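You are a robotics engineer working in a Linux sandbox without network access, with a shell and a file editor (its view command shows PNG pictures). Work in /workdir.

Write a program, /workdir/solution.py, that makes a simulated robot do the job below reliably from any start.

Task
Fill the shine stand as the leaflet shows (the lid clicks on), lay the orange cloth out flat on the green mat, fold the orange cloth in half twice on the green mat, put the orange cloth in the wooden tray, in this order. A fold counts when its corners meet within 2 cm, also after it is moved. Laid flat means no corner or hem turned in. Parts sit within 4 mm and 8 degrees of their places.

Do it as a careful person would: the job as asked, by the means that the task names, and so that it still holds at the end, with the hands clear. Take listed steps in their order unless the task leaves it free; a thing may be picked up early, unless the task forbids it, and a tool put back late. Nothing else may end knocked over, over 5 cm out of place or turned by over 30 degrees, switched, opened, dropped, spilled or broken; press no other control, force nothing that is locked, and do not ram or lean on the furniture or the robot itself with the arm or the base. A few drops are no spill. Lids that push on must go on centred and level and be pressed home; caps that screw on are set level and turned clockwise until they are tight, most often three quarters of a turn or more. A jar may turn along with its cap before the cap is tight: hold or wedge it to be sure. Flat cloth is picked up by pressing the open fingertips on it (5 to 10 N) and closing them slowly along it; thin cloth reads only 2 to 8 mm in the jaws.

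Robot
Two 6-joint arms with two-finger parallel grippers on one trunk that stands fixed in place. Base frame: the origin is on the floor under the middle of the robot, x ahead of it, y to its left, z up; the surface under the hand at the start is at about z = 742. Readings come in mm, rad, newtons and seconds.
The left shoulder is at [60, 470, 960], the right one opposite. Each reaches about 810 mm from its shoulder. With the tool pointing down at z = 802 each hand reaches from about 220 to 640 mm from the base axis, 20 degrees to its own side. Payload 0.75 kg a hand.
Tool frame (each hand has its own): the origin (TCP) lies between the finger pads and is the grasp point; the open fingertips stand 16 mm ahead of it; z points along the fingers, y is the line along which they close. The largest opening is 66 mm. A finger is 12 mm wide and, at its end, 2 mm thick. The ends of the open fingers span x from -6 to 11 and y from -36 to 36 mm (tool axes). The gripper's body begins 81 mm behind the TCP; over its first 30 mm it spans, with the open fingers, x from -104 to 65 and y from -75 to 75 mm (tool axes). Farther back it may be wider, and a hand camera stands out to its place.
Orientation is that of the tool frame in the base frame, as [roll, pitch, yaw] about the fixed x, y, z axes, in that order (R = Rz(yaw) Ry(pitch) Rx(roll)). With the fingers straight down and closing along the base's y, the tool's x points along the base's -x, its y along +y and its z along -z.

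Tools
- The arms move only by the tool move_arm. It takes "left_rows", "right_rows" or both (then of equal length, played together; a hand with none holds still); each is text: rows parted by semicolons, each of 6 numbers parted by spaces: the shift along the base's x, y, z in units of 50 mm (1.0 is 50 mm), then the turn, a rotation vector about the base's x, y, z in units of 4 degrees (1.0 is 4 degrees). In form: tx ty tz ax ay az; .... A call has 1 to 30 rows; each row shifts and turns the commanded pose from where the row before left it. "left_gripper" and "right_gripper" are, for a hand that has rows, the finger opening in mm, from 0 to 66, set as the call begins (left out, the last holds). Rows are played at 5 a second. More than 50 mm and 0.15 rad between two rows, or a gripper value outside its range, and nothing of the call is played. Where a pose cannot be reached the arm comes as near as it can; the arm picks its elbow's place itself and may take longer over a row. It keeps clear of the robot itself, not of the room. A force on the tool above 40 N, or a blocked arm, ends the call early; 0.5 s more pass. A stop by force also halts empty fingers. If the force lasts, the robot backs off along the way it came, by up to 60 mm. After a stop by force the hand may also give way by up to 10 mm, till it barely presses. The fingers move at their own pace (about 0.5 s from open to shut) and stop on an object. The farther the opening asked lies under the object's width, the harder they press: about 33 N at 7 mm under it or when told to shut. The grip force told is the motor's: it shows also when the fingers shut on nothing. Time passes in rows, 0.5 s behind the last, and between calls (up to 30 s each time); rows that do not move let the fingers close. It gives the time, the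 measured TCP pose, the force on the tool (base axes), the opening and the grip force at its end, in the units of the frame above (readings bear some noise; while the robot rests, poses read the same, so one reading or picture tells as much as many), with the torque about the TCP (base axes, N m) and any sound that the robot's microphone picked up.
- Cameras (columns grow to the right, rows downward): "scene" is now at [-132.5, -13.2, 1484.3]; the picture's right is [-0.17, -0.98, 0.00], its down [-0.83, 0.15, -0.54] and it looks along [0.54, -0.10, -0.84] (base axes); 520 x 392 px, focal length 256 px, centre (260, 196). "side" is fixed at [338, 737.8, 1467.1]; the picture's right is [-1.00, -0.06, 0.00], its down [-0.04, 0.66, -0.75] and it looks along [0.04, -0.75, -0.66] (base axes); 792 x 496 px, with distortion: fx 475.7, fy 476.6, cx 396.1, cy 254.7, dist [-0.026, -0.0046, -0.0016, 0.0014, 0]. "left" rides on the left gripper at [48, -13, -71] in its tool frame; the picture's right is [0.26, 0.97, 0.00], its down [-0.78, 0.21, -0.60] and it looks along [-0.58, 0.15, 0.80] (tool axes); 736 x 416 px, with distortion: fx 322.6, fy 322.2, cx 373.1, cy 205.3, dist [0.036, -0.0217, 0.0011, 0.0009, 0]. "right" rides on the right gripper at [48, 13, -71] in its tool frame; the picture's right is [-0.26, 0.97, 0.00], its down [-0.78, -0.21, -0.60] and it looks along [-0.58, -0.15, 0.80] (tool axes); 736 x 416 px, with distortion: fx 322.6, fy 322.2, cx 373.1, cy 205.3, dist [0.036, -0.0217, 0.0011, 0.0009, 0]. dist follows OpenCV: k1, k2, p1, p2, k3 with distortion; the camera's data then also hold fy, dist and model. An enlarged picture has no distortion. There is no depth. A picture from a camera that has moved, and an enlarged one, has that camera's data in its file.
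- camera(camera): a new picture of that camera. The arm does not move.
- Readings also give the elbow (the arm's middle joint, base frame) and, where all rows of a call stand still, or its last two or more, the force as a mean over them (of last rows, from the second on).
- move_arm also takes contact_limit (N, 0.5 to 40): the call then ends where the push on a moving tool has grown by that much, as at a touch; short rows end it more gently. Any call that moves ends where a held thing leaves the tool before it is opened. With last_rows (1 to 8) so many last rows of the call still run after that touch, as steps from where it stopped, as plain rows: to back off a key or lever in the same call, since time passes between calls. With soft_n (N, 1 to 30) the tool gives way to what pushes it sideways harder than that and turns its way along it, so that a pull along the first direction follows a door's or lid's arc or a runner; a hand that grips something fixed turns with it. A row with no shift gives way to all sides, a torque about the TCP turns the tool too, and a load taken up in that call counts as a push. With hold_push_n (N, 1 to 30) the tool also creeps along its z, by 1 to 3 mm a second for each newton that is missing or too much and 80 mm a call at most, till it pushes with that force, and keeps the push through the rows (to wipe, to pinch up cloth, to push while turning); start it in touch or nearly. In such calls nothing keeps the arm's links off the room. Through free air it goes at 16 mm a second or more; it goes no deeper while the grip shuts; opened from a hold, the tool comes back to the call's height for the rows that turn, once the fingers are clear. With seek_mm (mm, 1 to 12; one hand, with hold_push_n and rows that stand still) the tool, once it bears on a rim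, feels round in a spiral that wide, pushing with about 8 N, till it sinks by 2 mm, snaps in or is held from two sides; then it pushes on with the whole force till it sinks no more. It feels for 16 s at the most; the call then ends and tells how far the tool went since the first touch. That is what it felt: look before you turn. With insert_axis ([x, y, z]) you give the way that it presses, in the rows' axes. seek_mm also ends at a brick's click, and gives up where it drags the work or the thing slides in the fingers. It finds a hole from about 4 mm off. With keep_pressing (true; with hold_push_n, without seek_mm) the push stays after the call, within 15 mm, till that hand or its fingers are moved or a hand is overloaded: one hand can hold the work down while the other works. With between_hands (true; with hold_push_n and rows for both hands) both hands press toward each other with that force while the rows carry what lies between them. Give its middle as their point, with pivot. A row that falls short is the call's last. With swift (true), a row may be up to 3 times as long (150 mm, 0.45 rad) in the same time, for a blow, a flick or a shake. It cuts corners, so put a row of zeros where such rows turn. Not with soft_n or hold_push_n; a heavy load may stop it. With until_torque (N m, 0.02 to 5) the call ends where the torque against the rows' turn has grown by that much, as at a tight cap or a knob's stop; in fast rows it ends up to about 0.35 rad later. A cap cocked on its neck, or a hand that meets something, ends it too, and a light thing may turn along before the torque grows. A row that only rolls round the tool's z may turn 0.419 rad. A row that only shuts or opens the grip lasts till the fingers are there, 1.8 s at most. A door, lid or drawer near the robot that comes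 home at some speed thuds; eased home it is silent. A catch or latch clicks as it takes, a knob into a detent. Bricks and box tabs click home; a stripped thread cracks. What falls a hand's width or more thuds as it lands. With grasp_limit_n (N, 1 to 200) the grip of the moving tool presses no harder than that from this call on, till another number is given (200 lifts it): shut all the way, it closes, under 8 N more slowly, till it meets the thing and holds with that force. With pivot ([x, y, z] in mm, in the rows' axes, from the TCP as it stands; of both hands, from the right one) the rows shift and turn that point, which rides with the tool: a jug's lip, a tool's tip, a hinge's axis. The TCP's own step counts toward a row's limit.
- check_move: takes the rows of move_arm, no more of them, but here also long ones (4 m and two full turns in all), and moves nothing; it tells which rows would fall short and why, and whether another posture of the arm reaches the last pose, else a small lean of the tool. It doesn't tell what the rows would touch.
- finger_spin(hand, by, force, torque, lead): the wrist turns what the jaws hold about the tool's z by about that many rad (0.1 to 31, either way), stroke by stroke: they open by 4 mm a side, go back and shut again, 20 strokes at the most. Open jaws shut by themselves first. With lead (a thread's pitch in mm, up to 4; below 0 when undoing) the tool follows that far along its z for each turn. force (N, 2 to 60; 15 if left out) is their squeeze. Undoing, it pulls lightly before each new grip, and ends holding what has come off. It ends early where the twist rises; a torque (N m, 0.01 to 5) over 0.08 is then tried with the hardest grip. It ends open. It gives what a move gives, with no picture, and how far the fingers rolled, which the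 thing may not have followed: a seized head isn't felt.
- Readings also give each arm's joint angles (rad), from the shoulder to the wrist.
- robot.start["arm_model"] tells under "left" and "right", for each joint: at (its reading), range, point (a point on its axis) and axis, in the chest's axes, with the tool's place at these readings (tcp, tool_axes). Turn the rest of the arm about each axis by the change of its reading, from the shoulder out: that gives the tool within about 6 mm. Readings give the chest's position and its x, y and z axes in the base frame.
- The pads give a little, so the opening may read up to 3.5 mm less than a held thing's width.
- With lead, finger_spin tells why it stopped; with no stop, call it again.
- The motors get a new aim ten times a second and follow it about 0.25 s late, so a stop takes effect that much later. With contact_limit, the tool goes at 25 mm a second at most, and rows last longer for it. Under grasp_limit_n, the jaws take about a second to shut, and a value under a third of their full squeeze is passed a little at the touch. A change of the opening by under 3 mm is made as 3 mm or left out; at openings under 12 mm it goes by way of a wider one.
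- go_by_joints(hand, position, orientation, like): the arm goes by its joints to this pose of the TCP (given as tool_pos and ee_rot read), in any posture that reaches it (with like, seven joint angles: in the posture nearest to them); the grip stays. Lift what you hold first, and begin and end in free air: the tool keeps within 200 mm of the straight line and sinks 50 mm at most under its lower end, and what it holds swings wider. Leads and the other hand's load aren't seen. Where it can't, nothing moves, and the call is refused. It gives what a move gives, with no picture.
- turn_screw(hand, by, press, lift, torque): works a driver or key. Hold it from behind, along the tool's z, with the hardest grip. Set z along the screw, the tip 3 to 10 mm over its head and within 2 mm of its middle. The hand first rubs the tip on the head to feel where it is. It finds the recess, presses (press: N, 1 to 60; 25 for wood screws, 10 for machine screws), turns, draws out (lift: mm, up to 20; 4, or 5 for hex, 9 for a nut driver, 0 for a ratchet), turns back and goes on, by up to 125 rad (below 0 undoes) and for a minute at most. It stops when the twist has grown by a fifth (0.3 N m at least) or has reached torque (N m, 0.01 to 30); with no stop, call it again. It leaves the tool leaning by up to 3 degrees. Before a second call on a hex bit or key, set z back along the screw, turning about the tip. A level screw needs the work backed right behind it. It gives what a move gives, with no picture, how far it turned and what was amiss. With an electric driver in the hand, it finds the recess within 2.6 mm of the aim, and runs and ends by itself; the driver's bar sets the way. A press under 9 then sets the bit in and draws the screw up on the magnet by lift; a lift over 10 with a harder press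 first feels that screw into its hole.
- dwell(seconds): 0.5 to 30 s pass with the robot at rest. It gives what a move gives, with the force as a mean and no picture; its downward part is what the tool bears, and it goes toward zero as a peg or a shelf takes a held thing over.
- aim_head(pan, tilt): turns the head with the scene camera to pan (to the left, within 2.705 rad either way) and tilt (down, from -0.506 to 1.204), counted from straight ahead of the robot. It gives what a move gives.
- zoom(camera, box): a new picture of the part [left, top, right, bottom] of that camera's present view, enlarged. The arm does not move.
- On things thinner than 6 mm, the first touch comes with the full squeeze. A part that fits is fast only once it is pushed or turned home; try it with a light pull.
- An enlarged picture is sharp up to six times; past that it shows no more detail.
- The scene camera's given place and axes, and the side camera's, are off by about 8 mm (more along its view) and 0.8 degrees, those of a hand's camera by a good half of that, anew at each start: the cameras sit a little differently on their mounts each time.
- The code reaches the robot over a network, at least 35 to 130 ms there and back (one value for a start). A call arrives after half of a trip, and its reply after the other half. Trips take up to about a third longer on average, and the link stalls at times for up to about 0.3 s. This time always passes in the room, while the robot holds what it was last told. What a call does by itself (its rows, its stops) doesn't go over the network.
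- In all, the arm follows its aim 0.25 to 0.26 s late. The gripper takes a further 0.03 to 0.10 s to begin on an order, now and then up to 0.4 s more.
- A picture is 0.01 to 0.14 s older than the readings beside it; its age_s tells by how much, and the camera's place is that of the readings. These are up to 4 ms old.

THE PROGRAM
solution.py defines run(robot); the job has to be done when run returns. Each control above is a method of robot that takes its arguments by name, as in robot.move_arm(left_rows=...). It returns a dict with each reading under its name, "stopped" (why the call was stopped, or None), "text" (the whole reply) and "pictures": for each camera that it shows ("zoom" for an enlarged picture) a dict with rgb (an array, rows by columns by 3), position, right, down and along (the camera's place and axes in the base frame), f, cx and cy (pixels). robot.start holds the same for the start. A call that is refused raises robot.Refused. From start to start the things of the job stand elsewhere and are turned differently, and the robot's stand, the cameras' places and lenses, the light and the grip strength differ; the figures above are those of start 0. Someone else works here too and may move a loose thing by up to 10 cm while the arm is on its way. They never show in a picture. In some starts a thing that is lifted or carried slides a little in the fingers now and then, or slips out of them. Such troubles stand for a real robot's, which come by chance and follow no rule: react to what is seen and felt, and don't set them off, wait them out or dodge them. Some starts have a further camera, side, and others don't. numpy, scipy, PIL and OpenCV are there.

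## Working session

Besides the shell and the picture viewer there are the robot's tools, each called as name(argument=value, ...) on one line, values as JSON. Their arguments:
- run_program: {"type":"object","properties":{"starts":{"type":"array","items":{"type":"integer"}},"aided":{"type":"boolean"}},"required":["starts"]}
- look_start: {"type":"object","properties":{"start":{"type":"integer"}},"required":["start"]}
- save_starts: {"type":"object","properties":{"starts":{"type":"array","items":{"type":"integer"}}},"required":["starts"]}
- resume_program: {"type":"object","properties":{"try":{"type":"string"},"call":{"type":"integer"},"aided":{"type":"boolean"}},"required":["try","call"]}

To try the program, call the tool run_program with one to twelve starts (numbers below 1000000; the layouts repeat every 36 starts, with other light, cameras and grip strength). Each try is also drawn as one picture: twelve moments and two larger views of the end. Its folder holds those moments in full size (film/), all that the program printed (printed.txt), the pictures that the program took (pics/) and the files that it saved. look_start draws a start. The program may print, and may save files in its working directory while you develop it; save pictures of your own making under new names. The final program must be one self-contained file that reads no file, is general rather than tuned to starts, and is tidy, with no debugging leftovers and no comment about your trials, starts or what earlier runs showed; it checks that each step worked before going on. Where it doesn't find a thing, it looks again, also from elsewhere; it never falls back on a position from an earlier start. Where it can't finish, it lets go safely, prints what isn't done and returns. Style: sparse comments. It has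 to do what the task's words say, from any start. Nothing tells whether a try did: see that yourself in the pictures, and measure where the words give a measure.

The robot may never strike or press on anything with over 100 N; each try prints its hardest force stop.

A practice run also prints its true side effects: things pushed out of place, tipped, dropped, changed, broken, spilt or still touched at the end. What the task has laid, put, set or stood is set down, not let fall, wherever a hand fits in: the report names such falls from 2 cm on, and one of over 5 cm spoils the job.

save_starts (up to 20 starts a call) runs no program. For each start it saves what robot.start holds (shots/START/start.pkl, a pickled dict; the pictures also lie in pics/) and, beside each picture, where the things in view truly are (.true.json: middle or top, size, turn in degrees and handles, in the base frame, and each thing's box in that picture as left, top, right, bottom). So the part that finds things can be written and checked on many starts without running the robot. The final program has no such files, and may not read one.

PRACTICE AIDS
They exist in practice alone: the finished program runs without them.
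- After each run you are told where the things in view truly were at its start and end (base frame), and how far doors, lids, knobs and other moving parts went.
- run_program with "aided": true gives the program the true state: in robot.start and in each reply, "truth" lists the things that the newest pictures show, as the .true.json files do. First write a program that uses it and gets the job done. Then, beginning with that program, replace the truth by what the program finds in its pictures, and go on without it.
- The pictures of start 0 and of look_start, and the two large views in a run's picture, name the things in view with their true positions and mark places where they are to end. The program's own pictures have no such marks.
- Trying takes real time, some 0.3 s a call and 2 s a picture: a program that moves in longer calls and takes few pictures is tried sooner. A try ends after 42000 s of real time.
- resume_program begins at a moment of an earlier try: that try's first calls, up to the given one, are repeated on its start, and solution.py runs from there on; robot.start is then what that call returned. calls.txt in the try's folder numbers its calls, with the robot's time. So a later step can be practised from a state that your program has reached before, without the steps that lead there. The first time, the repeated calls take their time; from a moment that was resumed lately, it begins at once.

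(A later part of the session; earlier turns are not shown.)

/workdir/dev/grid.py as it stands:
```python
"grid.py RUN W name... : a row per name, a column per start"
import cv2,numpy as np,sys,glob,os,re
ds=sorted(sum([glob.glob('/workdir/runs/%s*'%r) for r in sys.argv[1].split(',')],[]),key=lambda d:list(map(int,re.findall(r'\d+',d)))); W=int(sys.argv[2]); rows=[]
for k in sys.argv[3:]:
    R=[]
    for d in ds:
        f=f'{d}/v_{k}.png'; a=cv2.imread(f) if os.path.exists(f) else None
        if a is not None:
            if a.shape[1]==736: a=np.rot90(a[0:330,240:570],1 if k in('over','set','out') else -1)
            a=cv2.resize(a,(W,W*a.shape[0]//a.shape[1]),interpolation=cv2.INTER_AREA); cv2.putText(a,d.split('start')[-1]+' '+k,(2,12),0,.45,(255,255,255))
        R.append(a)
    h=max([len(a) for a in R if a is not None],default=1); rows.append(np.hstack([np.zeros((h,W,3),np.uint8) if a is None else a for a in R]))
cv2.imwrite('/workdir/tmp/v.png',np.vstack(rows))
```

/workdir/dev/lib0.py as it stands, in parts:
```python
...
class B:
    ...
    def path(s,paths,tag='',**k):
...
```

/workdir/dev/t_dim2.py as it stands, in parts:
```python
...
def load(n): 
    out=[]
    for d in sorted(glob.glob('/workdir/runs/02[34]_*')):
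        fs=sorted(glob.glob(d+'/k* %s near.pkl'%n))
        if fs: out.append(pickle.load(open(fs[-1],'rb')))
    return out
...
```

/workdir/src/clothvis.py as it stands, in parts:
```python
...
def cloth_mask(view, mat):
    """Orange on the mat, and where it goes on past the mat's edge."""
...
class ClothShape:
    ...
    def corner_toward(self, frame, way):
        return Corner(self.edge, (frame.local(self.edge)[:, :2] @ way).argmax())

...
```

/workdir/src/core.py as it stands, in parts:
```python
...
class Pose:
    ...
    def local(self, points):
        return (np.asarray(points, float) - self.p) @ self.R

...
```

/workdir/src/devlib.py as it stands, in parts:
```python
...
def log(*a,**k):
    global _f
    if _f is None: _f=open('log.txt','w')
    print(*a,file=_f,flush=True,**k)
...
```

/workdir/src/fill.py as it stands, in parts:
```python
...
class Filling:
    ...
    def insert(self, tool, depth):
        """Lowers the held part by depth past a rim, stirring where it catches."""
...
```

run_program(starts=[1,2,3,4,5,8,12,15], aided=true)

```text
start 1: the program ran to its end; ended at 149 s after 93 calls; force stops 0; side effects: none; picture: runs/065_start1/film.png
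truly, at the start (base frame, mm): small wax tin middle [241.0, 160.0, 754.0], turned 138.0 degrees; white lotion bottle middle [260.0, 334.0, 775.0], turned 57.0 degrees; red shine brush middle [347.0, 161.0, 756.0], turned 128.0 degrees; dauber middle [355.0, 330.0, 797.0], turned -90.0 degrees; blue tin lid middle [252.0, 263.0, 745.0], turned 96.0 degrees; orange cloth middle [457.0, -59.0, 753.0], its own corners [[545.0, 43.0, 744.0], [607.0, -102.0, 743.0], [417.0, -199.0, 743.0], [280.0, 29.0, 743.0]], 52% lying open; green mat top [445.0, -100.0, 742.0], turned -90.0 degrees; wooden tray top [415.0, -450.0, 745.0], turned -90.0 degrees; cork filler middle [410.0, 450.0, 762.0], turned 0.0 degrees; steel shank middle [305.0, 450.0, 762.0], turned 0.0 degrees; dark heel lift middle [410.0, 541.0, 763.0], turned -90.0 degrees; steel toe plate middle [516.0, 538.0, 761.0], turned -90.0 degrees; pale heel lift middle [305.0, 541.0, 763.0], turned -90.0 degrees; pale heel lift middle [410.0, 636.0, 763.0], turned -90.0 degrees; ribbed top piece middle [515.0, 636.0, 763.0], turned -90.0 degrees; dark heel lift middle [305.0, 636.0, 763.0], turned -90.0 degrees
truly, at the end (base frame, mm): small wax tin middle [241.0, 160.0, 754.0], turned 138.0 degrees; white lotion bottle middle [260.0, 334.0, 775.0], turned 57.0 degrees; red shine brush middle [347.0, 161.0, 756.0], turned 128.0 degrees; dauber middle [355.0, 330.0, 797.0], turned -90.0 degrees; blue tin lid middle [252.0, 263.0, 745.0], turned 96.0 degrees; orange cloth middle [419.0, -62.0, 746.0], its own corners [[326.0, -154.0, 746.0], [331.0, -117.0, 743.0], [355.0, -131.0, 743.0], [353.0, -152.0, 747.0]], 29% lying open; green mat top [445.0, -100.0, 742.0], turned -90.0 degrees; wooden tray top [415.0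, -450.0, 745.0], turned -90.0 degrees; steel shank middle [305.0, 450.0, 762.0], turned 0.0 degrees; pale heel lift middle [305.0, 541.0, 763.0], turned -90.0 degrees; cork filler middle [410.0, 450.0, 762.0], turned 0.0 degrees; dark heel lift middle [410.0, 541.0, 763.0], turned -90.0 degrees; wooden tray middle [415.0, -450.0, 753.0], turned -90.0 degrees; dark heel lift middle [305.0, 636.0, 763.0], turned -90.0 degrees; pale heel lift middle [410.0, 636.0, 763.0], turned -90.0 degrees; steel toe plate middle [516.0, 538.0, 761.0], turned -90.0 degrees

start 2: the program ran to its end; ended at 155 s after 99 calls; force stops 0; side effects: none; picture: runs/065_start2/film.png
truly, at the start (base frame, mm): small wax tin middle [346.0, 220.0, 754.0], turned -91.0 degrees; white lotion bottle middle [277.0, 337.0, 775.0], turned 16.0 degrees; red shine brush middle [412.0, 205.0, 755.0], turned -93.0 degrees; dauber middle [405.0, 330.0, 797.0], turned -90.0 degrees; blue tin lid middle [487.0, 374.0, 745.0], turned 3.0 degrees; orange cloth middle [465.0, -57.0, 753.0], its own corners [[538.0, 55.0, 744.0], [622.0, -76.0, 743.0], [438.0, -206.0, 743.0], [276.0, 5.0, 743.0]], 52% lying open; green mat top [495.0, -100.0, 742.0], turned -90.0 degrees; wooden tray top [465.0, -450.0, 745.0], turned -90.0 degrees; steel shank middle [355.0, 450.0, 762.0], turned 0.0 degrees; cork filler middle [460.0, 450.0, 762.0], turned 0.0 degrees
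truly, at the end (base frame, mm): small wax tin middle [346.0, 220.0, 754.0], turned -91.0 degrees; white lotion bottle middle [277.0, 337.0, 775.0], turned 16.0 degrees; red shine brush middle [412.0, 205.0, 755.0], turned -93.0 degrees; dauber middle [405.0, 330.0, 797.0], turned -90.0 degrees; blue tin lid middle [487.0, 374.0, 745.0], turned 3.0 degrees; orange cloth middle [454.0, -65.0, 747.0], its own corners [[374.0, -164.0, 755.0], [373.0, -128.0, 743.0], [399.0, -109.0, 743.0], [391.0, -151.0, 749.0]], 28% lying open; green mat top [495.0, -100.0, 742.0], turned -90.0 degrees; wooden tray top [465.0, -450.0, 745.0], turned -90.0 degrees; steel shank middle [355.0, 450.0, 762.0], turned 0.0 degrees; pale heel lift middle [355.0, 541.0, 763.0], turned -90.0 degrees; dark heel lift middle [355.0, 636.0, 763.0], turned -90.0 degrees; cork filler middle [460.0, 450.0, 762.0], turned 0.0 degrees; dark heel lift middle [460.0, 541.0, 763.0], turned -90.0 degrees; wooden tray middle [465.0, -450.0, 753.0], turned -90.0 degrees; pale heel lift middle [460.0, 636.0, 763.0], turned -90.0 degrees; steel toe plate middle [566.0, 538.0, 761.0], turned -90.0 degrees

start 3: the program ran to its end; ended at 161 s after 95 calls; force stops 0; side effects: none; picture: runs/065_start3/film.png
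truly, at the start (base frame, mm): small wax tin middle [305.0, 183.0, 754.0], turned 148.0 degrees; white lotion bottle middle [502.0, 366.0, 775.0], turned 154.0 degrees; red shine brush middle [406.0, 233.0, 755.0], turned -81.0 degrees; dauber middle [405.0, 330.0, 797.0], turned -90.0 degrees; blue tin lid middle [332.0, 305.0, 745.0], turned -2.0 degrees; orange cloth middle [461.0, -102.0, 753.0], its own corners [[550.0, -2.0, 744.0], [613.0, -147.0, 743.0], [410.0, -242.0, 743.0], [287.0, -8.0, 743.0]], 52% lying open; green mat top [495.0, -100.0, 742.0], turned -90.0 degrees; wooden tray top [465.0, -450.0, 745.0], turned -90.0 degrees; steel shank middle [355.0, 450.0, 762.0], turned 0.0 degrees; cork filler middle [460.0, 450.0, 762.0], turned 0.0 degrees; pale heel lift middle [355.0, 541.0, 763.0], turned -90.0 degrees; dark heel lift middle [460.0, 541.0, 763.0], turned -90.0 degrees
truly, at the end (base frame, mm): small wax tin middle [305.0, 183.0, 754.0], turned 148.0 degrees; white lotion bottle middle [502.0, 366.0, 775.0], turned 154.0 degrees; red shine brush middle [406.0, 233.0, 755.0], turned -81.0 degrees; dauber middle [405.0, 330.0, 797.0], turned -90.0 degrees; blue tin lid middle [332.0, 305.0, 745.0], turned -2.0 degrees; orange cloth middle [447.0, -65.0, 746.0], its own corners [[368.0, -168.0, 743.0], [370.0, -128.0, 743.0], [384.0, -137.0, 743.0], [380.0, -160.0, 751.0]], 29% lying open; green mat top [495.0, -100.0, 742.0], turned -90.0 degrees; wooden tray top [465.0, -450.0, 745.0], turned -90.0 degrees; steel shank middle [355.0, 450.0, 762.0], turned 0.0 degrees; pale heel lift middle [355.0, 541.0, 763.0], turned -90.0 degrees; dark heel lift middle [355.0, 636.0, 763.0], turned -90.0 degrees; cork filler middle [460.0, 450.0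, 762.0], turned 0.0 degrees; dark heel lift middle [460.0, 541.0, 763.0], turned -90.0 degrees; wooden tray middle [465.0, -450.0, 753.0], turned -90.0 degrees; pale heel lift middle [460.0, 636.0, 763.0], turned -90.0 degrees

start 4: the program ran to its end; ended at 130 s after 81 calls; force stops 0; side effects: sh cloth is still touched; picture: runs/065_start4/film.png
truly, at the start (base frame, mm): small wax tin middle [480.0, 358.0, 754.0], turned 55.0 degrees; white lotion bottle middle [297.0, 305.0, 775.0], turned -129.0 degrees; red shine brush middle [370.0, 193.0, 755.0], turned 87.0 degrees; dauber middle [405.0, 330.0, 797.0], turned -90.0 degrees; blue tin lid middle [298.0, 380.0, 745.0], turned 7.0 degrees; orange cloth middle [519.0, -73.0, 753.0], its own corners [[587.0, 42.0, 745.0], [676.0, -89.0, 743.0], [500.0, -219.0, 743.0], [331.0, -14.0, 743.0]], 52% lying open; green mat top [495.0, -100.0, 742.0], turned -90.0 degrees; wooden tray top [465.0, -450.0, 745.0], turned -90.0 degrees; cork filler middle [460.0, 450.0, 762.0], turned 0.0 degrees; steel shank middle [355.0, 450.0, 762.0], turned 0.0 degrees; dark heel lift middle [460.0, 541.0, 763.0], turned -90.0 degrees; pale heel lift middle [355.0, 541.0, 763.0], turned -90.0 degrees; steel toe plate middle [566.0, 538.0, 761.0], turned -90.0 degrees
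truly, at the end (base frame, mm): small wax tin middle [480.0, 358.0, 754.0], turned 55.0 degrees; white lotion bottle middle [297.0, 305.0, 775.0], turned -129.0 degrees; red shine brush middle [370.0, 193.0, 755.0], turned 87.0 degrees; dauber middle [405.0, 330.0, 797.0], turned -90.0 degrees; blue tin lid middle [298.0, 380.0, 745.0], turned 7.0 degrees; orange cloth middle [518.0, -56.0, 748.0], its own corners [[379.0, -156.0, 757.0], [655.0, -129.0, 743.0], [666.0, -131.0, 743.0], [401.0, -141.0, 772.0]], 47% lying open; green mat top [495.0, -100.0, 742.0], turned -90.0 degrees; wooden tray middle [465.0, -450.0, 753.0], turned -90.0 degrees; leaflet middle [829.0, 100.0, 873.0], turned -90.0 degrees

start 5: the program ran to its end; ended at 166 s after 100 calls; force stops 0; side effects: none; picture: runs/065_start5/film.png
truly, at the start (base frame, mm): small wax tin middle [346.0, 110.0, 754.0], turned 154.0 degrees; white lotion bottle middle [350.0, 237.0, 775.0], turned -147.0 degrees; red shine brush middle [446.0, 107.0, 756.0], turned 115.0 degrees; dauber middle [455.0, 280.0, 797.0], turned -90.0 degrees; blue tin lid middle [590.0, 302.0, 745.0], turned -35.0 degrees; orange cloth middle [527.0, -128.0, 753.0], its own corners [[588.0, -11.0, 744.0], [685.0, -136.0, 743.0], [512.0, -275.0, 743.0], [336.0, -83.0, 743.0]], 51% lying open; green mat top [545.0, -150.0, 742.0], turned -90.0 degrees; wooden tray top [515.0, -500.0, 745.0], turned -90.0 degrees; steel shank middle [405.0, 400.0, 762.0], turned 0.0 degrees; cork filler middle [510.0, 400.0, 762.0], turned 0.0 degrees; pale heel lift middle [405.0, 491.0, 763.0], turned -90.0 degrees
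truly, at the end (base frame, mm): small wax tin middle [346.0, 110.0, 754.0], turned 154.0 degrees; white lotion bottle middle [350.0, 237.0, 775.0], turned -147.0 degrees; red shine brush middle [446.0, 107.0, 756.0], turned 115.0 degrees; dauber middle [455.0, 280.0, 797.0], turned -90.0 degrees; blue tin lid middle [590.0, 302.0, 745.0], turned -35.0 degrees; orange cloth middle [448.0, -118.0, 749.0], its own corners [[392.0, -233.0, 744.0], [382.0, -179.0, 744.0], [399.0, -187.0, 745.0], [397.0, -222.0, 749.0]], 29% lying open; green mat top [545.0, -150.0, 742.0], turned -90.0 degrees; wooden tray top [515.0, -500.0, 745.0], turned -90.0 degrees; pale heel lift middle [405.0, 491.0, 763.0], turned -90.0 degrees; steel shank middle [405.0, 400.0, 762.0], turned 0.0 degrees; dark heel lift middle [405.0, 586.0, 763.0], turned -90.0 degrees; dark heel lift middle [510.0, 491.0, 763.0], turned -90.0 degrees; cork filler middle [510.0, 400.0, 762.0], turned 0.0 degrees; pale heel lift middle [510.0, 586.0, 763.0], turned -90.0 degrees; wooden tray middle [515.0, -500.0, 753.0], turned -90.0 degrees; steel toe plate middle [616.0, 488.0, 761.0], turned -90.0 degrees

start 8: the program ran to its end; ended at 123 s after 74 calls; force stops 0; side effects: sh cloth is still touched; picture: runs/065_start8/film.png
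truly, at the start (base frame, mm): small wax tin middle [295.0, 96.0, 754.0], turned 152.0 degrees; white lotion bottle middle [288.0, 283.0, 775.0], turned -95.0 degrees; red shine brush middle [386.0, 135.0, 755.0], turned 112.0 degrees; dauber middle [405.0, 230.0, 797.0], turned -90.0 degrees; blue tin lid middle [295.0, 210.0, 745.0], turned -87.0 degrees; orange cloth middle [543.0, -167.0, 753.0], its own corners [[643.0, -81.0, 744.0], [688.0, -232.0, 743.0], [471.0, -297.0, 743.0], [381.0, -54.0, 743.0]], 52% lying open; green mat top [495.0, -200.0, 742.0], turned -90.0 degrees; wooden tray top [465.0, -550.0, 745.0], turned -90.0 degrees; steel shank middle [355.0, 350.0, 762.0], turned 0.0 degrees; cork filler middle [460.0, 350.0, 762.0], turned 0.0 degrees; pale heel lift middle [355.0, 441.0, 763.0], turned -90.0 degrees
truly, at the end (base frame, mm): small wax tin middle [295.0, 96.0, 754.0], turned 152.0 degrees; white lotion bottle middle [288.0, 283.0, 775.0], turned -95.0 degrees; red shine brush middle [386.0, 135.0, 755.0], turned 112.0 degrees; dauber middle [405.0, 230.0, 797.0], turned -90.0 degrees; blue tin lid middle [295.0, 210.0, 745.0], turned -87.0 degrees; orange cloth middle [507.0, -91.0, 748.0], its own corners [[346.0, -166.0, 743.0], [641.0, -177.0, 743.0], [650.0, -180.0, 743.0], [350.0, -159.0, 745.0]], 48% lying open; green mat top [495.0, -200.0, 742.0], turned -90.0 degrees; wooden tray top [465.0, -550.0, 745.0], turned -90.0 degrees; cork filler middle [460.0, 350.0, 762.0], turned 0.0 degrees; steel shank middle [355.0, 350.0, 762.0], turned 0.0 degrees; leaflet middle [829.0, 0.0, 873.0], turned -90.0 degrees; wooden tray middle [465.0, -550.0, 753.0], turned -90.0 degrees

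start 12: the program ran to its end; ended at 170 s after 100 calls; force stops 0; side effects: none; picture: runs/065_start12/film.png
truly, at the start (base frame, mm): small wax tin middle [349.0, 92.0, 754.0], turned -71.0 degrees; white lotion bottle middle [372.0, 274.0, 775.0], turned 178.0 degrees; red shine brush middle [445.0, 120.0, 755.0], turned -109.0 degrees; dauber middle [455.0, 230.0, 797.0], turned -90.0 degrees; blue tin lid middle [451.0, 293.0, 745.0], turned 69.0 degrees; orange cloth middle [505.0, -187.0, 753.0], its own corners [[593.0, -87.0, 744.0], [657.0, -232.0, 743.0], [455.0, -328.0, 743.0], [330.0, -96.0, 743.0]], 52% lying open; green mat top [545.0, -200.0, 742.0], turned -90.0 degrees; wooden tray top [515.0, -550.0, 745.0], turned -90.0 degrees; wooden tray middle [515.0, -550.0, 753.0], turned -90.0 degrees; steel shank middle [405.0, 350.0, 762.0], turned 0.0 degrees
truly, at the end (base frame, mm): small wax tin middle [349.0, 92.0, 754.0], turned -71.0 degrees; white lotion bottle middle [372.0, 274.0, 775.0], turned 178.0 degrees; red shine brush middle [445.0, 120.0, 755.0], turned -109.0 degrees; dauber middle [455.0, 230.0, 797.0], turned -90.0 degrees; blue tin lid middle [451.0, 293.0, 745.0], turned 69.0 degrees; orange cloth middle [436.0, -148.0, 750.0], its own corners [[385.0, -250.0, 743.0], [365.0, -217.0, 743.0], [413.0, -183.0, 743.0], [391.0, -238.0, 747.0]], 26% lying open; green mat top [545.0, -200.0, 742.0], turned -90.0 degrees; wooden tray top [515.0, -550.0, 745.0], turned -90.0 degrees; pale heel lift middle [405.0, 441.0, 763.0], turned -90.0 degrees; dark heel lift middle [405.0, 536.0, 763.0], turned -90.0 degrees; steel shank middle [405.0, 350.0, 762.0], turned 0.0 degrees; dark heel lift middle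 [510.0, 441.0, 763.0], turned -90.0 degrees; pale heel lift middle [510.0, 536.0, 763.0], turned -90.0 degrees; wooden tray middle [515.0, -550.0, 753.0], turned -90.0 degrees; cork filler middle [510.0, 350.0, 762.0], turned 0.0 degrees; steel toe plate middle [616.0, 438.0, 761.0], turned -90.0 degrees

start 15: the program ran to its end; ended at 159 s after 97 calls; force stops 0; side effects: none; picture: runs/065_start15/film.png
truly, at the start (base frame, mm): small wax tin middle [305.0, 127.0, 754.0], turned -74.0 degrees; white lotion bottle middle [270.0, 372.0, 775.0], turned -58.0 degrees; red shine brush middle [381.0, 187.0, 755.0], turned 92.0 degrees; dauber middle [405.0, 280.0, 797.0], turned -90.0 degrees; blue tin lid middle [257.0, 281.0, 745.0], turned 35.0 degrees; orange cloth middle [462.0, -176.0, 753.0], its own corners [[552.0, -78.0, 743.0], [613.0, -224.0, 743.0], [409.0, -318.0, 743.0], [289.0, -78.0, 743.0]], 53% lying open; green mat top [495.0, -150.0, 742.0], turned -90.0 degrees; wooden tray top [465.0, -500.0, 745.0], turned -90.0 degrees; steel shank middle [355.0, 400.0, 762.0], turned 0.0 degrees; cork filler middle [460.0, 400.0, 762.0], turned 0.0 degrees; pale heel lift middle [355.0, 491.0, 763.0], turned -90.0 degrees; dark heel lift middle [460.0, 491.0, 763.0], turned -90.0 degrees; steel toe plate middle [566.0, 488.0, 761.0], turned -90.0 degrees
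truly, at the end (base frame, mm): small wax tin middle [305.0, 127.0, 754.0], turned -74.0 degrees; white lotion bottle middle [270.0, 372.0, 775.0], turned -58.0 degrees; red shine brush middle [381.0, 187.0, 755.0], turned 92.0 degrees; dauber middle [405.0, 280.0, 797.0], turned -90.0 degrees; blue tin lid middle [257.0, 281.0, 745.0], turned 35.0 degrees; orange cloth middle [439.0, -113.0, 747.0], its own corners [[385.0, -223.0, 756.0], [370.0, -181.0, 746.0], [376.0, -187.0, 747.0], [384.0, -216.0, 759.0]], 28% lying open; green mat top [495.0, -150.0, 742.0], turned -90.0 degrees; wooden tray top [465.0, -500.0, 745.0], turned -90.0 degrees; pale heel lift middle [355.0, 491.0, 763.0], turned -90.0 degrees; steel shank middle [355.0, 400.0, 762.0], turned 0.0 degrees; dark heel lift middle [355.0, 586.0, 763.0], turned -90.0 degrees; dark heel lift middle [460.0, 491.0, 763.0], turned -90.0 degrees; cork filler middle [460.0, 400.0, 762.0], turned 0.0 degrees; wooden tray middle [465.0, -500.0, 753.0], turned -90.0 degrees; pale heel lift middle [460.0, 586.0, 763.0], turned -90.0 degrees; steel toe plate middle [566.0, 488.0, 761.0], turned -90.0 degrees
```

```bash
cd /workdir; for d in runs/065*; do echo == $d; grep -E "TR (enter|t0|t3|held|hang)|NOTE (apex|turn)|RESULT|TROUBLE|STOP|TEXT" $d/log.txt | cut -c1-150; done; python3 dev/grid.py 065 245 up t0 t1 t3 hang apex fold2
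```

```text
== runs/065_start1
TEXT close 19 gap 999 body 3 stand 120
TEXT close 20 gap 999 body 3 stand 139
RESULT f1 xy 10 3d 11 [[2, -10, 2], [1, -10, 1]]
NOTE turn FL,FR,NR,NL [[-76,-21,1],[216,-46,1],[227,-45,1],[-66,-18,3]] seen 
TR enter [17,96] span 139 left [58,118,57] was [9,6,0]
TR t0 [[0,0,1],[296,4,1],[306,6,1],[7,10,3]] tip [23,89,27] lag [0,1,0] F [-2,-5,2] [2.2, 55.8]
TR t3 [[48,-11,28],[296,4,1],[307,8,1],[47,-1,32]] tip [25,46,27] lag [1,0,0] F [-4,-2,2] [2.2, 55.8]
TR held [3,-6] [[-22,-22,40],[-16,18,23]] 2.2
TR hang [[-62,-41,323],[-106,-10,49],[-97,-3,45],[-63,-31,336]]
TEXT close 76 gap 999 body 132 stand 1
NOTE apex FL,FR,NR,NL [[170,-17,144],[-12,13,2],[13,0,4],[167,-9,157]] seen 
TEXT close 78 gap 999 body 98 stand 8
RESULT f2 xy 41 3d 42 [[-14,-24,4],[-12,13,1],[13,0,1],[12,-21,5]]
== runs/065_start12
RESULT f1 xy 10 3d 10 [[5, -8, 2], [7, -3, 3]]
NOTE turn FL,FR,NR,NL [[-172,22,1],[125,16,1],[130,25,2],[-164,27,3]] seen 
TR enter [16,104] span 132 left [57,126,57] was [1,21,0]
TR t0 [[-1,0,1],[296,9,1],[300,11,1],[4,10,3]] tip [24,99,29] lag [2,2,2] F [2,1,0] [2.2, 55.5]
TR t3 [[48,-16,29],[299,12,1],[302,15,1],[39,-2,43]] tip [24,45,25] lag [0,-1,-1] F [-4,-1,2] [2.2, 55.5]
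TR held [7,-1] [[-25,-14,49],[-23,8,38]] 1.9
TR hang [[-60,-46,330],[-96,-9,41],[-61,11,44],[-62,-37,332]]
NOTE apex FL,FR,NR,NL [[184,-43,150],[3,1,1],[43,21,1],[181,-36,154]] seen 
RESULT f2 xy 73 3d 73 [[12,-38,1],[-7,-4,1],[43,28,1],[18,-26,5]]
== runs/065_start15
RESULT f1 xy 12 3d 12 [[2, -9, 2], [0, -11, 1]]
NOTE turn FL,FR,NR,NL [[-121,4,1],[172,-9,1],[183,-9,2],[-112,7,3]] seen 
TR enter [10,109] span 136 left [47,131,57] was [1,22,0]
TR t0 [[0,0,1],[293,28,1],[304,30,2],[4,6,3]] tip [17,103,30] lag [1,2,3] F [1,1,2] [2.3, 55.6]
TR t3 [[47,-21,15],[296,30,1],[307,32,1],[42,-5,42]] tip [25,45,26] lag [1,-1,-1] F [-5,-1,3] [2.1, 55.4]
TR held [7,0] [[-24,-25,43],[-23,7,36]] 2.1
TR hang [[-64,-36,312],[-87,-11,48],[-80,-10,43],[-68,-32,332]]
TEXT close 80 gap 999 body 153 stand 0
NOTE apex FL,FR,NR,NL [[180,-7,131],[1,9,4],[6,2,5],[179,-3,158]] seen 
TEXT close 82 gap 999 body 129 stand -1
RESULT f2 xy 45 3d 46 [[16,-36,14],[0,5,4],[6,-1,5],[15,-29,17]]
== runs/065_start2
RESULT f1 xy 15 3d 15 [[4, -14, 2], [-8, -4, 0]]
NOTE turn FL,FR,NR,NL [[-125,-21,1],[169,-35,1],[177,-43,1],[-111,-17,3]] seen 
TR enter [8,105] span 138 left [45,127,57] was [1,16,0]
TR t0 [[0,0,1],[295,27,1],[304,22,1],[9,7,3]] tip [14,97,26] lag [-1,0,-2] F [-2,-4,2] [5.8, 55.4]
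TR t3 [[44,-25,11],[295,30,1],[305,25,1],[47,-5,32]] tip [25,47,26] lag [1,1,-1] F [-3,-1,2] [5.8, 55.4]
TR held [3,-5] [[-15,-30,47],[-19,2,34]] 1.9
TR hang [[-52,-47,320],[-108,-11,49],[-77,-1,44],[-61,-34,333]]
TEXT close 82 gap 999 body 156 stand 3
NOTE apex FL,FR,NR,NL [[180,-31,138],[-3,3,1],[16,15,2],[169,-19,155]] seen 
TEXT close 84 gap 999 body 134 stand 1
RESULT f2 xy 60 3d 62 [[-2,-37,13],[-6,-2,1],[19,19,1],[14,-23,7]]
== runs/065_start3
RESULT f1 xy 14 3d 14 [[3, -10, 2], [3, -13, 2]]
NOTE turn FL,FR,NR,NL [[-133,-20,1],[159,-47,1],[172,-44,3],[-123,-16,3]] seen 
TR enter [14,99] span 138 left [54,121,57] was [6,10,0]
TR t0 [[-1,0,1],[293,8,1],[306,14,3],[6,8,3]] tip [21,92,29] lag [0,1,1] F [-2,-6,2] [2.4, 55.5]
TR t3 [[49,-10,30],[294,8,1],[306,14,3],[48,2,33]] tip [23,46,26] lag [-1,0,0] F [-4,-1,2] [2.4, 55.5]
TR held [4,-6] [[-26,-16,43],[-23,9,32]] 2.4
TR hang [[-62,-40,334],[-89,-7,47],[-86,-8,42],[-64,-32,335]]
TEXT close 78 gap 999 body 155 stand 4
NOTE apex FL,FR,NR,NL [[173,-14,162],[-2,9,3],[12,1,5],[172,-6,163]] seen 
TEXT close 80 gap 999 body 132 stand 2
RESULT f2 xy 40 3d 40 [[-1,-33,1],[-2,7,1],[13,-1,1],[11,-24,9]]
== runs/065_start4
RESULT f1 xy 11 3d 11 [[4, -9, 2], [-2, -10, 0]]
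NOTE turn FL,FR,NR,NL [[-131,-22,1],[159,-40,1],[169,-43,1],[-122,-17,3]] seen 
TR enter [11,106] span 139 left [49,128,57] was [3,16,0]
TR t0 [[0,0,1],[293,22,1],[304,21,1],[7,7,3]] tip [18,98,28] lag [1,0,0] F [-2,-4,1] [2.2, 56.3]
TR t3 [[41,-21,13],[295,25,1],[307,23,1],[45,-7,28]] tip [23,45,27] lag [-1,-1,0] F [-4,-2,2] [2.0, 56.3]
TROUBLE fold_again the cloth slipped out of the fingers
TROUBLE the cloth slipped out of the fingers
== runs/065_start5
RESULT f1 xy 14 3d 14 [[3, -8, 2], [8, -11, 0]]
NOTE turn FL,FR,NR,NL [[-179,3,1],[113,-24,1],[126,-22,1],[-169,1,1]] seen 
TR enter [10,105] span 131 left [48,127,57] was [-1,23,0]
TR t0 [[-1,1,1],[294,20,1],[303,21,1],[5,6,3]] tip [16,97,26] lag [-1,0,-1] F [-1,-3,2] [2.2, 56.1]
TR t3 [[41,-25,13],[296,22,1],[306,24,1],[45,-13,18]] tip [24,46,28] lag [1,1,1] F [-4,-1,3] [2.2, 55.9]
TR held [5,-7] [[-17,-31,48],[-22,-7,43]] 2.2
TR hang [[-83,-49,301],[-87,-7,46],[-77,-14,45],[-78,-43,316]]
TEXT close 83 gap 999 body 154 stand 14
NOTE apex FL,FR,NR,NL [[151,-13,127],[12,15,1],[24,6,5],[159,-6,140]] seen 
RESULT f2 xy 55 3d 55 [[17,-41,2],[4,13,2],[21,6,3],[21,-29,7]]
== runs/065_start8
RESULT f1 xy 10 3d 10 [[4, -4, 2], [-2, -10, 0]]
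NOTE turn FL,FR,NR,NL [[-132,23,1],[161,16,1],[170,13,1],[-128,26,3]] seen 
TR enter [18,79] span 139 left [60,101,57] was [15,-11,0]
TR t0 [[0,0,1],[295,-6,1],[304,-9,1],[4,8,3]] tip [26,72,28] lag [2,1,0] F [-1,-2,3] [2.3, 56.0]
TR t3 [[0,0,1],[295,-6,1],[304,-9,1],[4,5,3]] tip [25,45,28] lag [1,-1,1] F [-3,0,2] [2.3, 56.0]
TROUBLE fold_again the cloth slipped out of the fingers
TROUBLE the cloth slipped out of the fingers
```

View /workdir/tmp/v.png

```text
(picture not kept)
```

```bash
cd /workdir
cat > dev/chk.py <<'E'
import sys,glob,pickle; sys.path.insert(0,'/workdir/src')
from cloth import *
for d in sorted(glob.glob('/workdir/runs/065*')):
    v,mat,F,c=pickle.load(open(glob.glob(d+'/k* up.pkl')[0],'rb')); s=ClothShape(v,cloth_mask(v,mat),MAT_Z)
    k=s.corner_toward(F,(-.6,-1)); e=F.local(s.edge[(k.index-np.arange(170))%len(s.edge)])
    print(d[-7:],[int(e[np.argmax(e[:,1]>y),0]) for y in range(20,125,10)],'y at x>15,25,35',[int(e[np.argmax(e[:,0]>x),1]) for x in (15,25,35)])
    print('   ',*[l[:60] for l in open(d+'/log.txt') if l.startswith(('TR t1','TR t2'))])
E
python3 dev/chk.py; python3 dev/grid.py 065 245 t2 held
```

```text
_start1 [1, 2, 3, 5, 8, 14, 19, 25, 35, 44, 53] y at x>15,25,35 [72, 89, 100]
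    TR t1 [[0,0,1],[296,4,1],[306,6,1],[7,9,3]] tip [66,89,27] l TR t2 [[13,-16,19],[296,4,1],[307,8,1],[20,-6,19]] tip [48,5
start12 [0, 1, 2, 3, 6, 12, 17, 29, 44, 57, 75] y at x>15,25,35 [76, 87, 94]
    TR t1 [[-1,0,1],[296,9,1],[300,11,1],[4,10,3]] tip [66,95,26 TR t2 [[14,-23,10],[299,12,1],[302,15,1],[18,-11,16]] tip [4
start15 [0, 0, 0, 0, 4, 13, 19, 32, 48, 53, 57] y at x>15,25,35 [74, 84, 91]
    TR t1 [[0,0,1],[293,28,1],[304,30,2],[4,6,3]] tip [60,101,26 TR t2 [[13,-20,2],[296,30,1],[307,32,1],[18,-6,11]] tip [48,
_start2 [0, 0, 1, 3, 12, 24, 34, 51, 65, 73, 73] y at x>15,25,35 [62, 71, 80]
    TR t1 [[0,0,1],[295,27,1],[304,22,1],[9,7,3]] tip [55,98,27] TR t2 [[14,-23,4],[295,30,1],[305,25,1],[21,-10,7]] tip [48,
_start3 [1, 2, 3, 4, 6, 11, 15, 22, 36, 48, 59] y at x>15,25,35 [78, 93, 99]
    TR t1 [[-1,-1,1],[293,8,1],[306,14,3],[6,7,3]] tip [65,90,27 TR t2 [[17,-17,22],[294,8,1],[306,14,2],[21,-7,26]] tip [47,
_start4 [0, 0, 1, 2, 3, 7, 9, 12, 19, 28, 40] y at x>15,25,35 [94, 106, 116]
    TR t1 [[0,0,1],[293,22,1],[304,21,1],[7,7,3]] tip [57,98,28] TR t2 [[14,-20,4],[295,25,1],[307,23,1],[19,-7,7]] tip [46,5
_start5 [0, 1, 1, 3, 6, 13, 17, 24, 32, 42, 54] y at x>15,25,35 [74, 91, 103]
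    TR t1 [[-1,1,1],[294,20,1],[303,21,1],[5,6,3]] tip [58,97,28 TR t2 [[13,-22,1],[296,22,1],[306,24,1],[18,-7,6]] tip [48,5
_start8 [2, 4, 6, 8, 9, 12, 13, 14, 40, 80, 1] y at x>15,25,35 [93, 99, 98]
    TR t1 [[0,0,1],[295,-6,1],[304,-9,1],[4,8,3]] tip [68,71,27] TR t2 [[0,0,1],[295,-6,1],[304,-9,1],[4,8,3]] tip [48,50,33]
```

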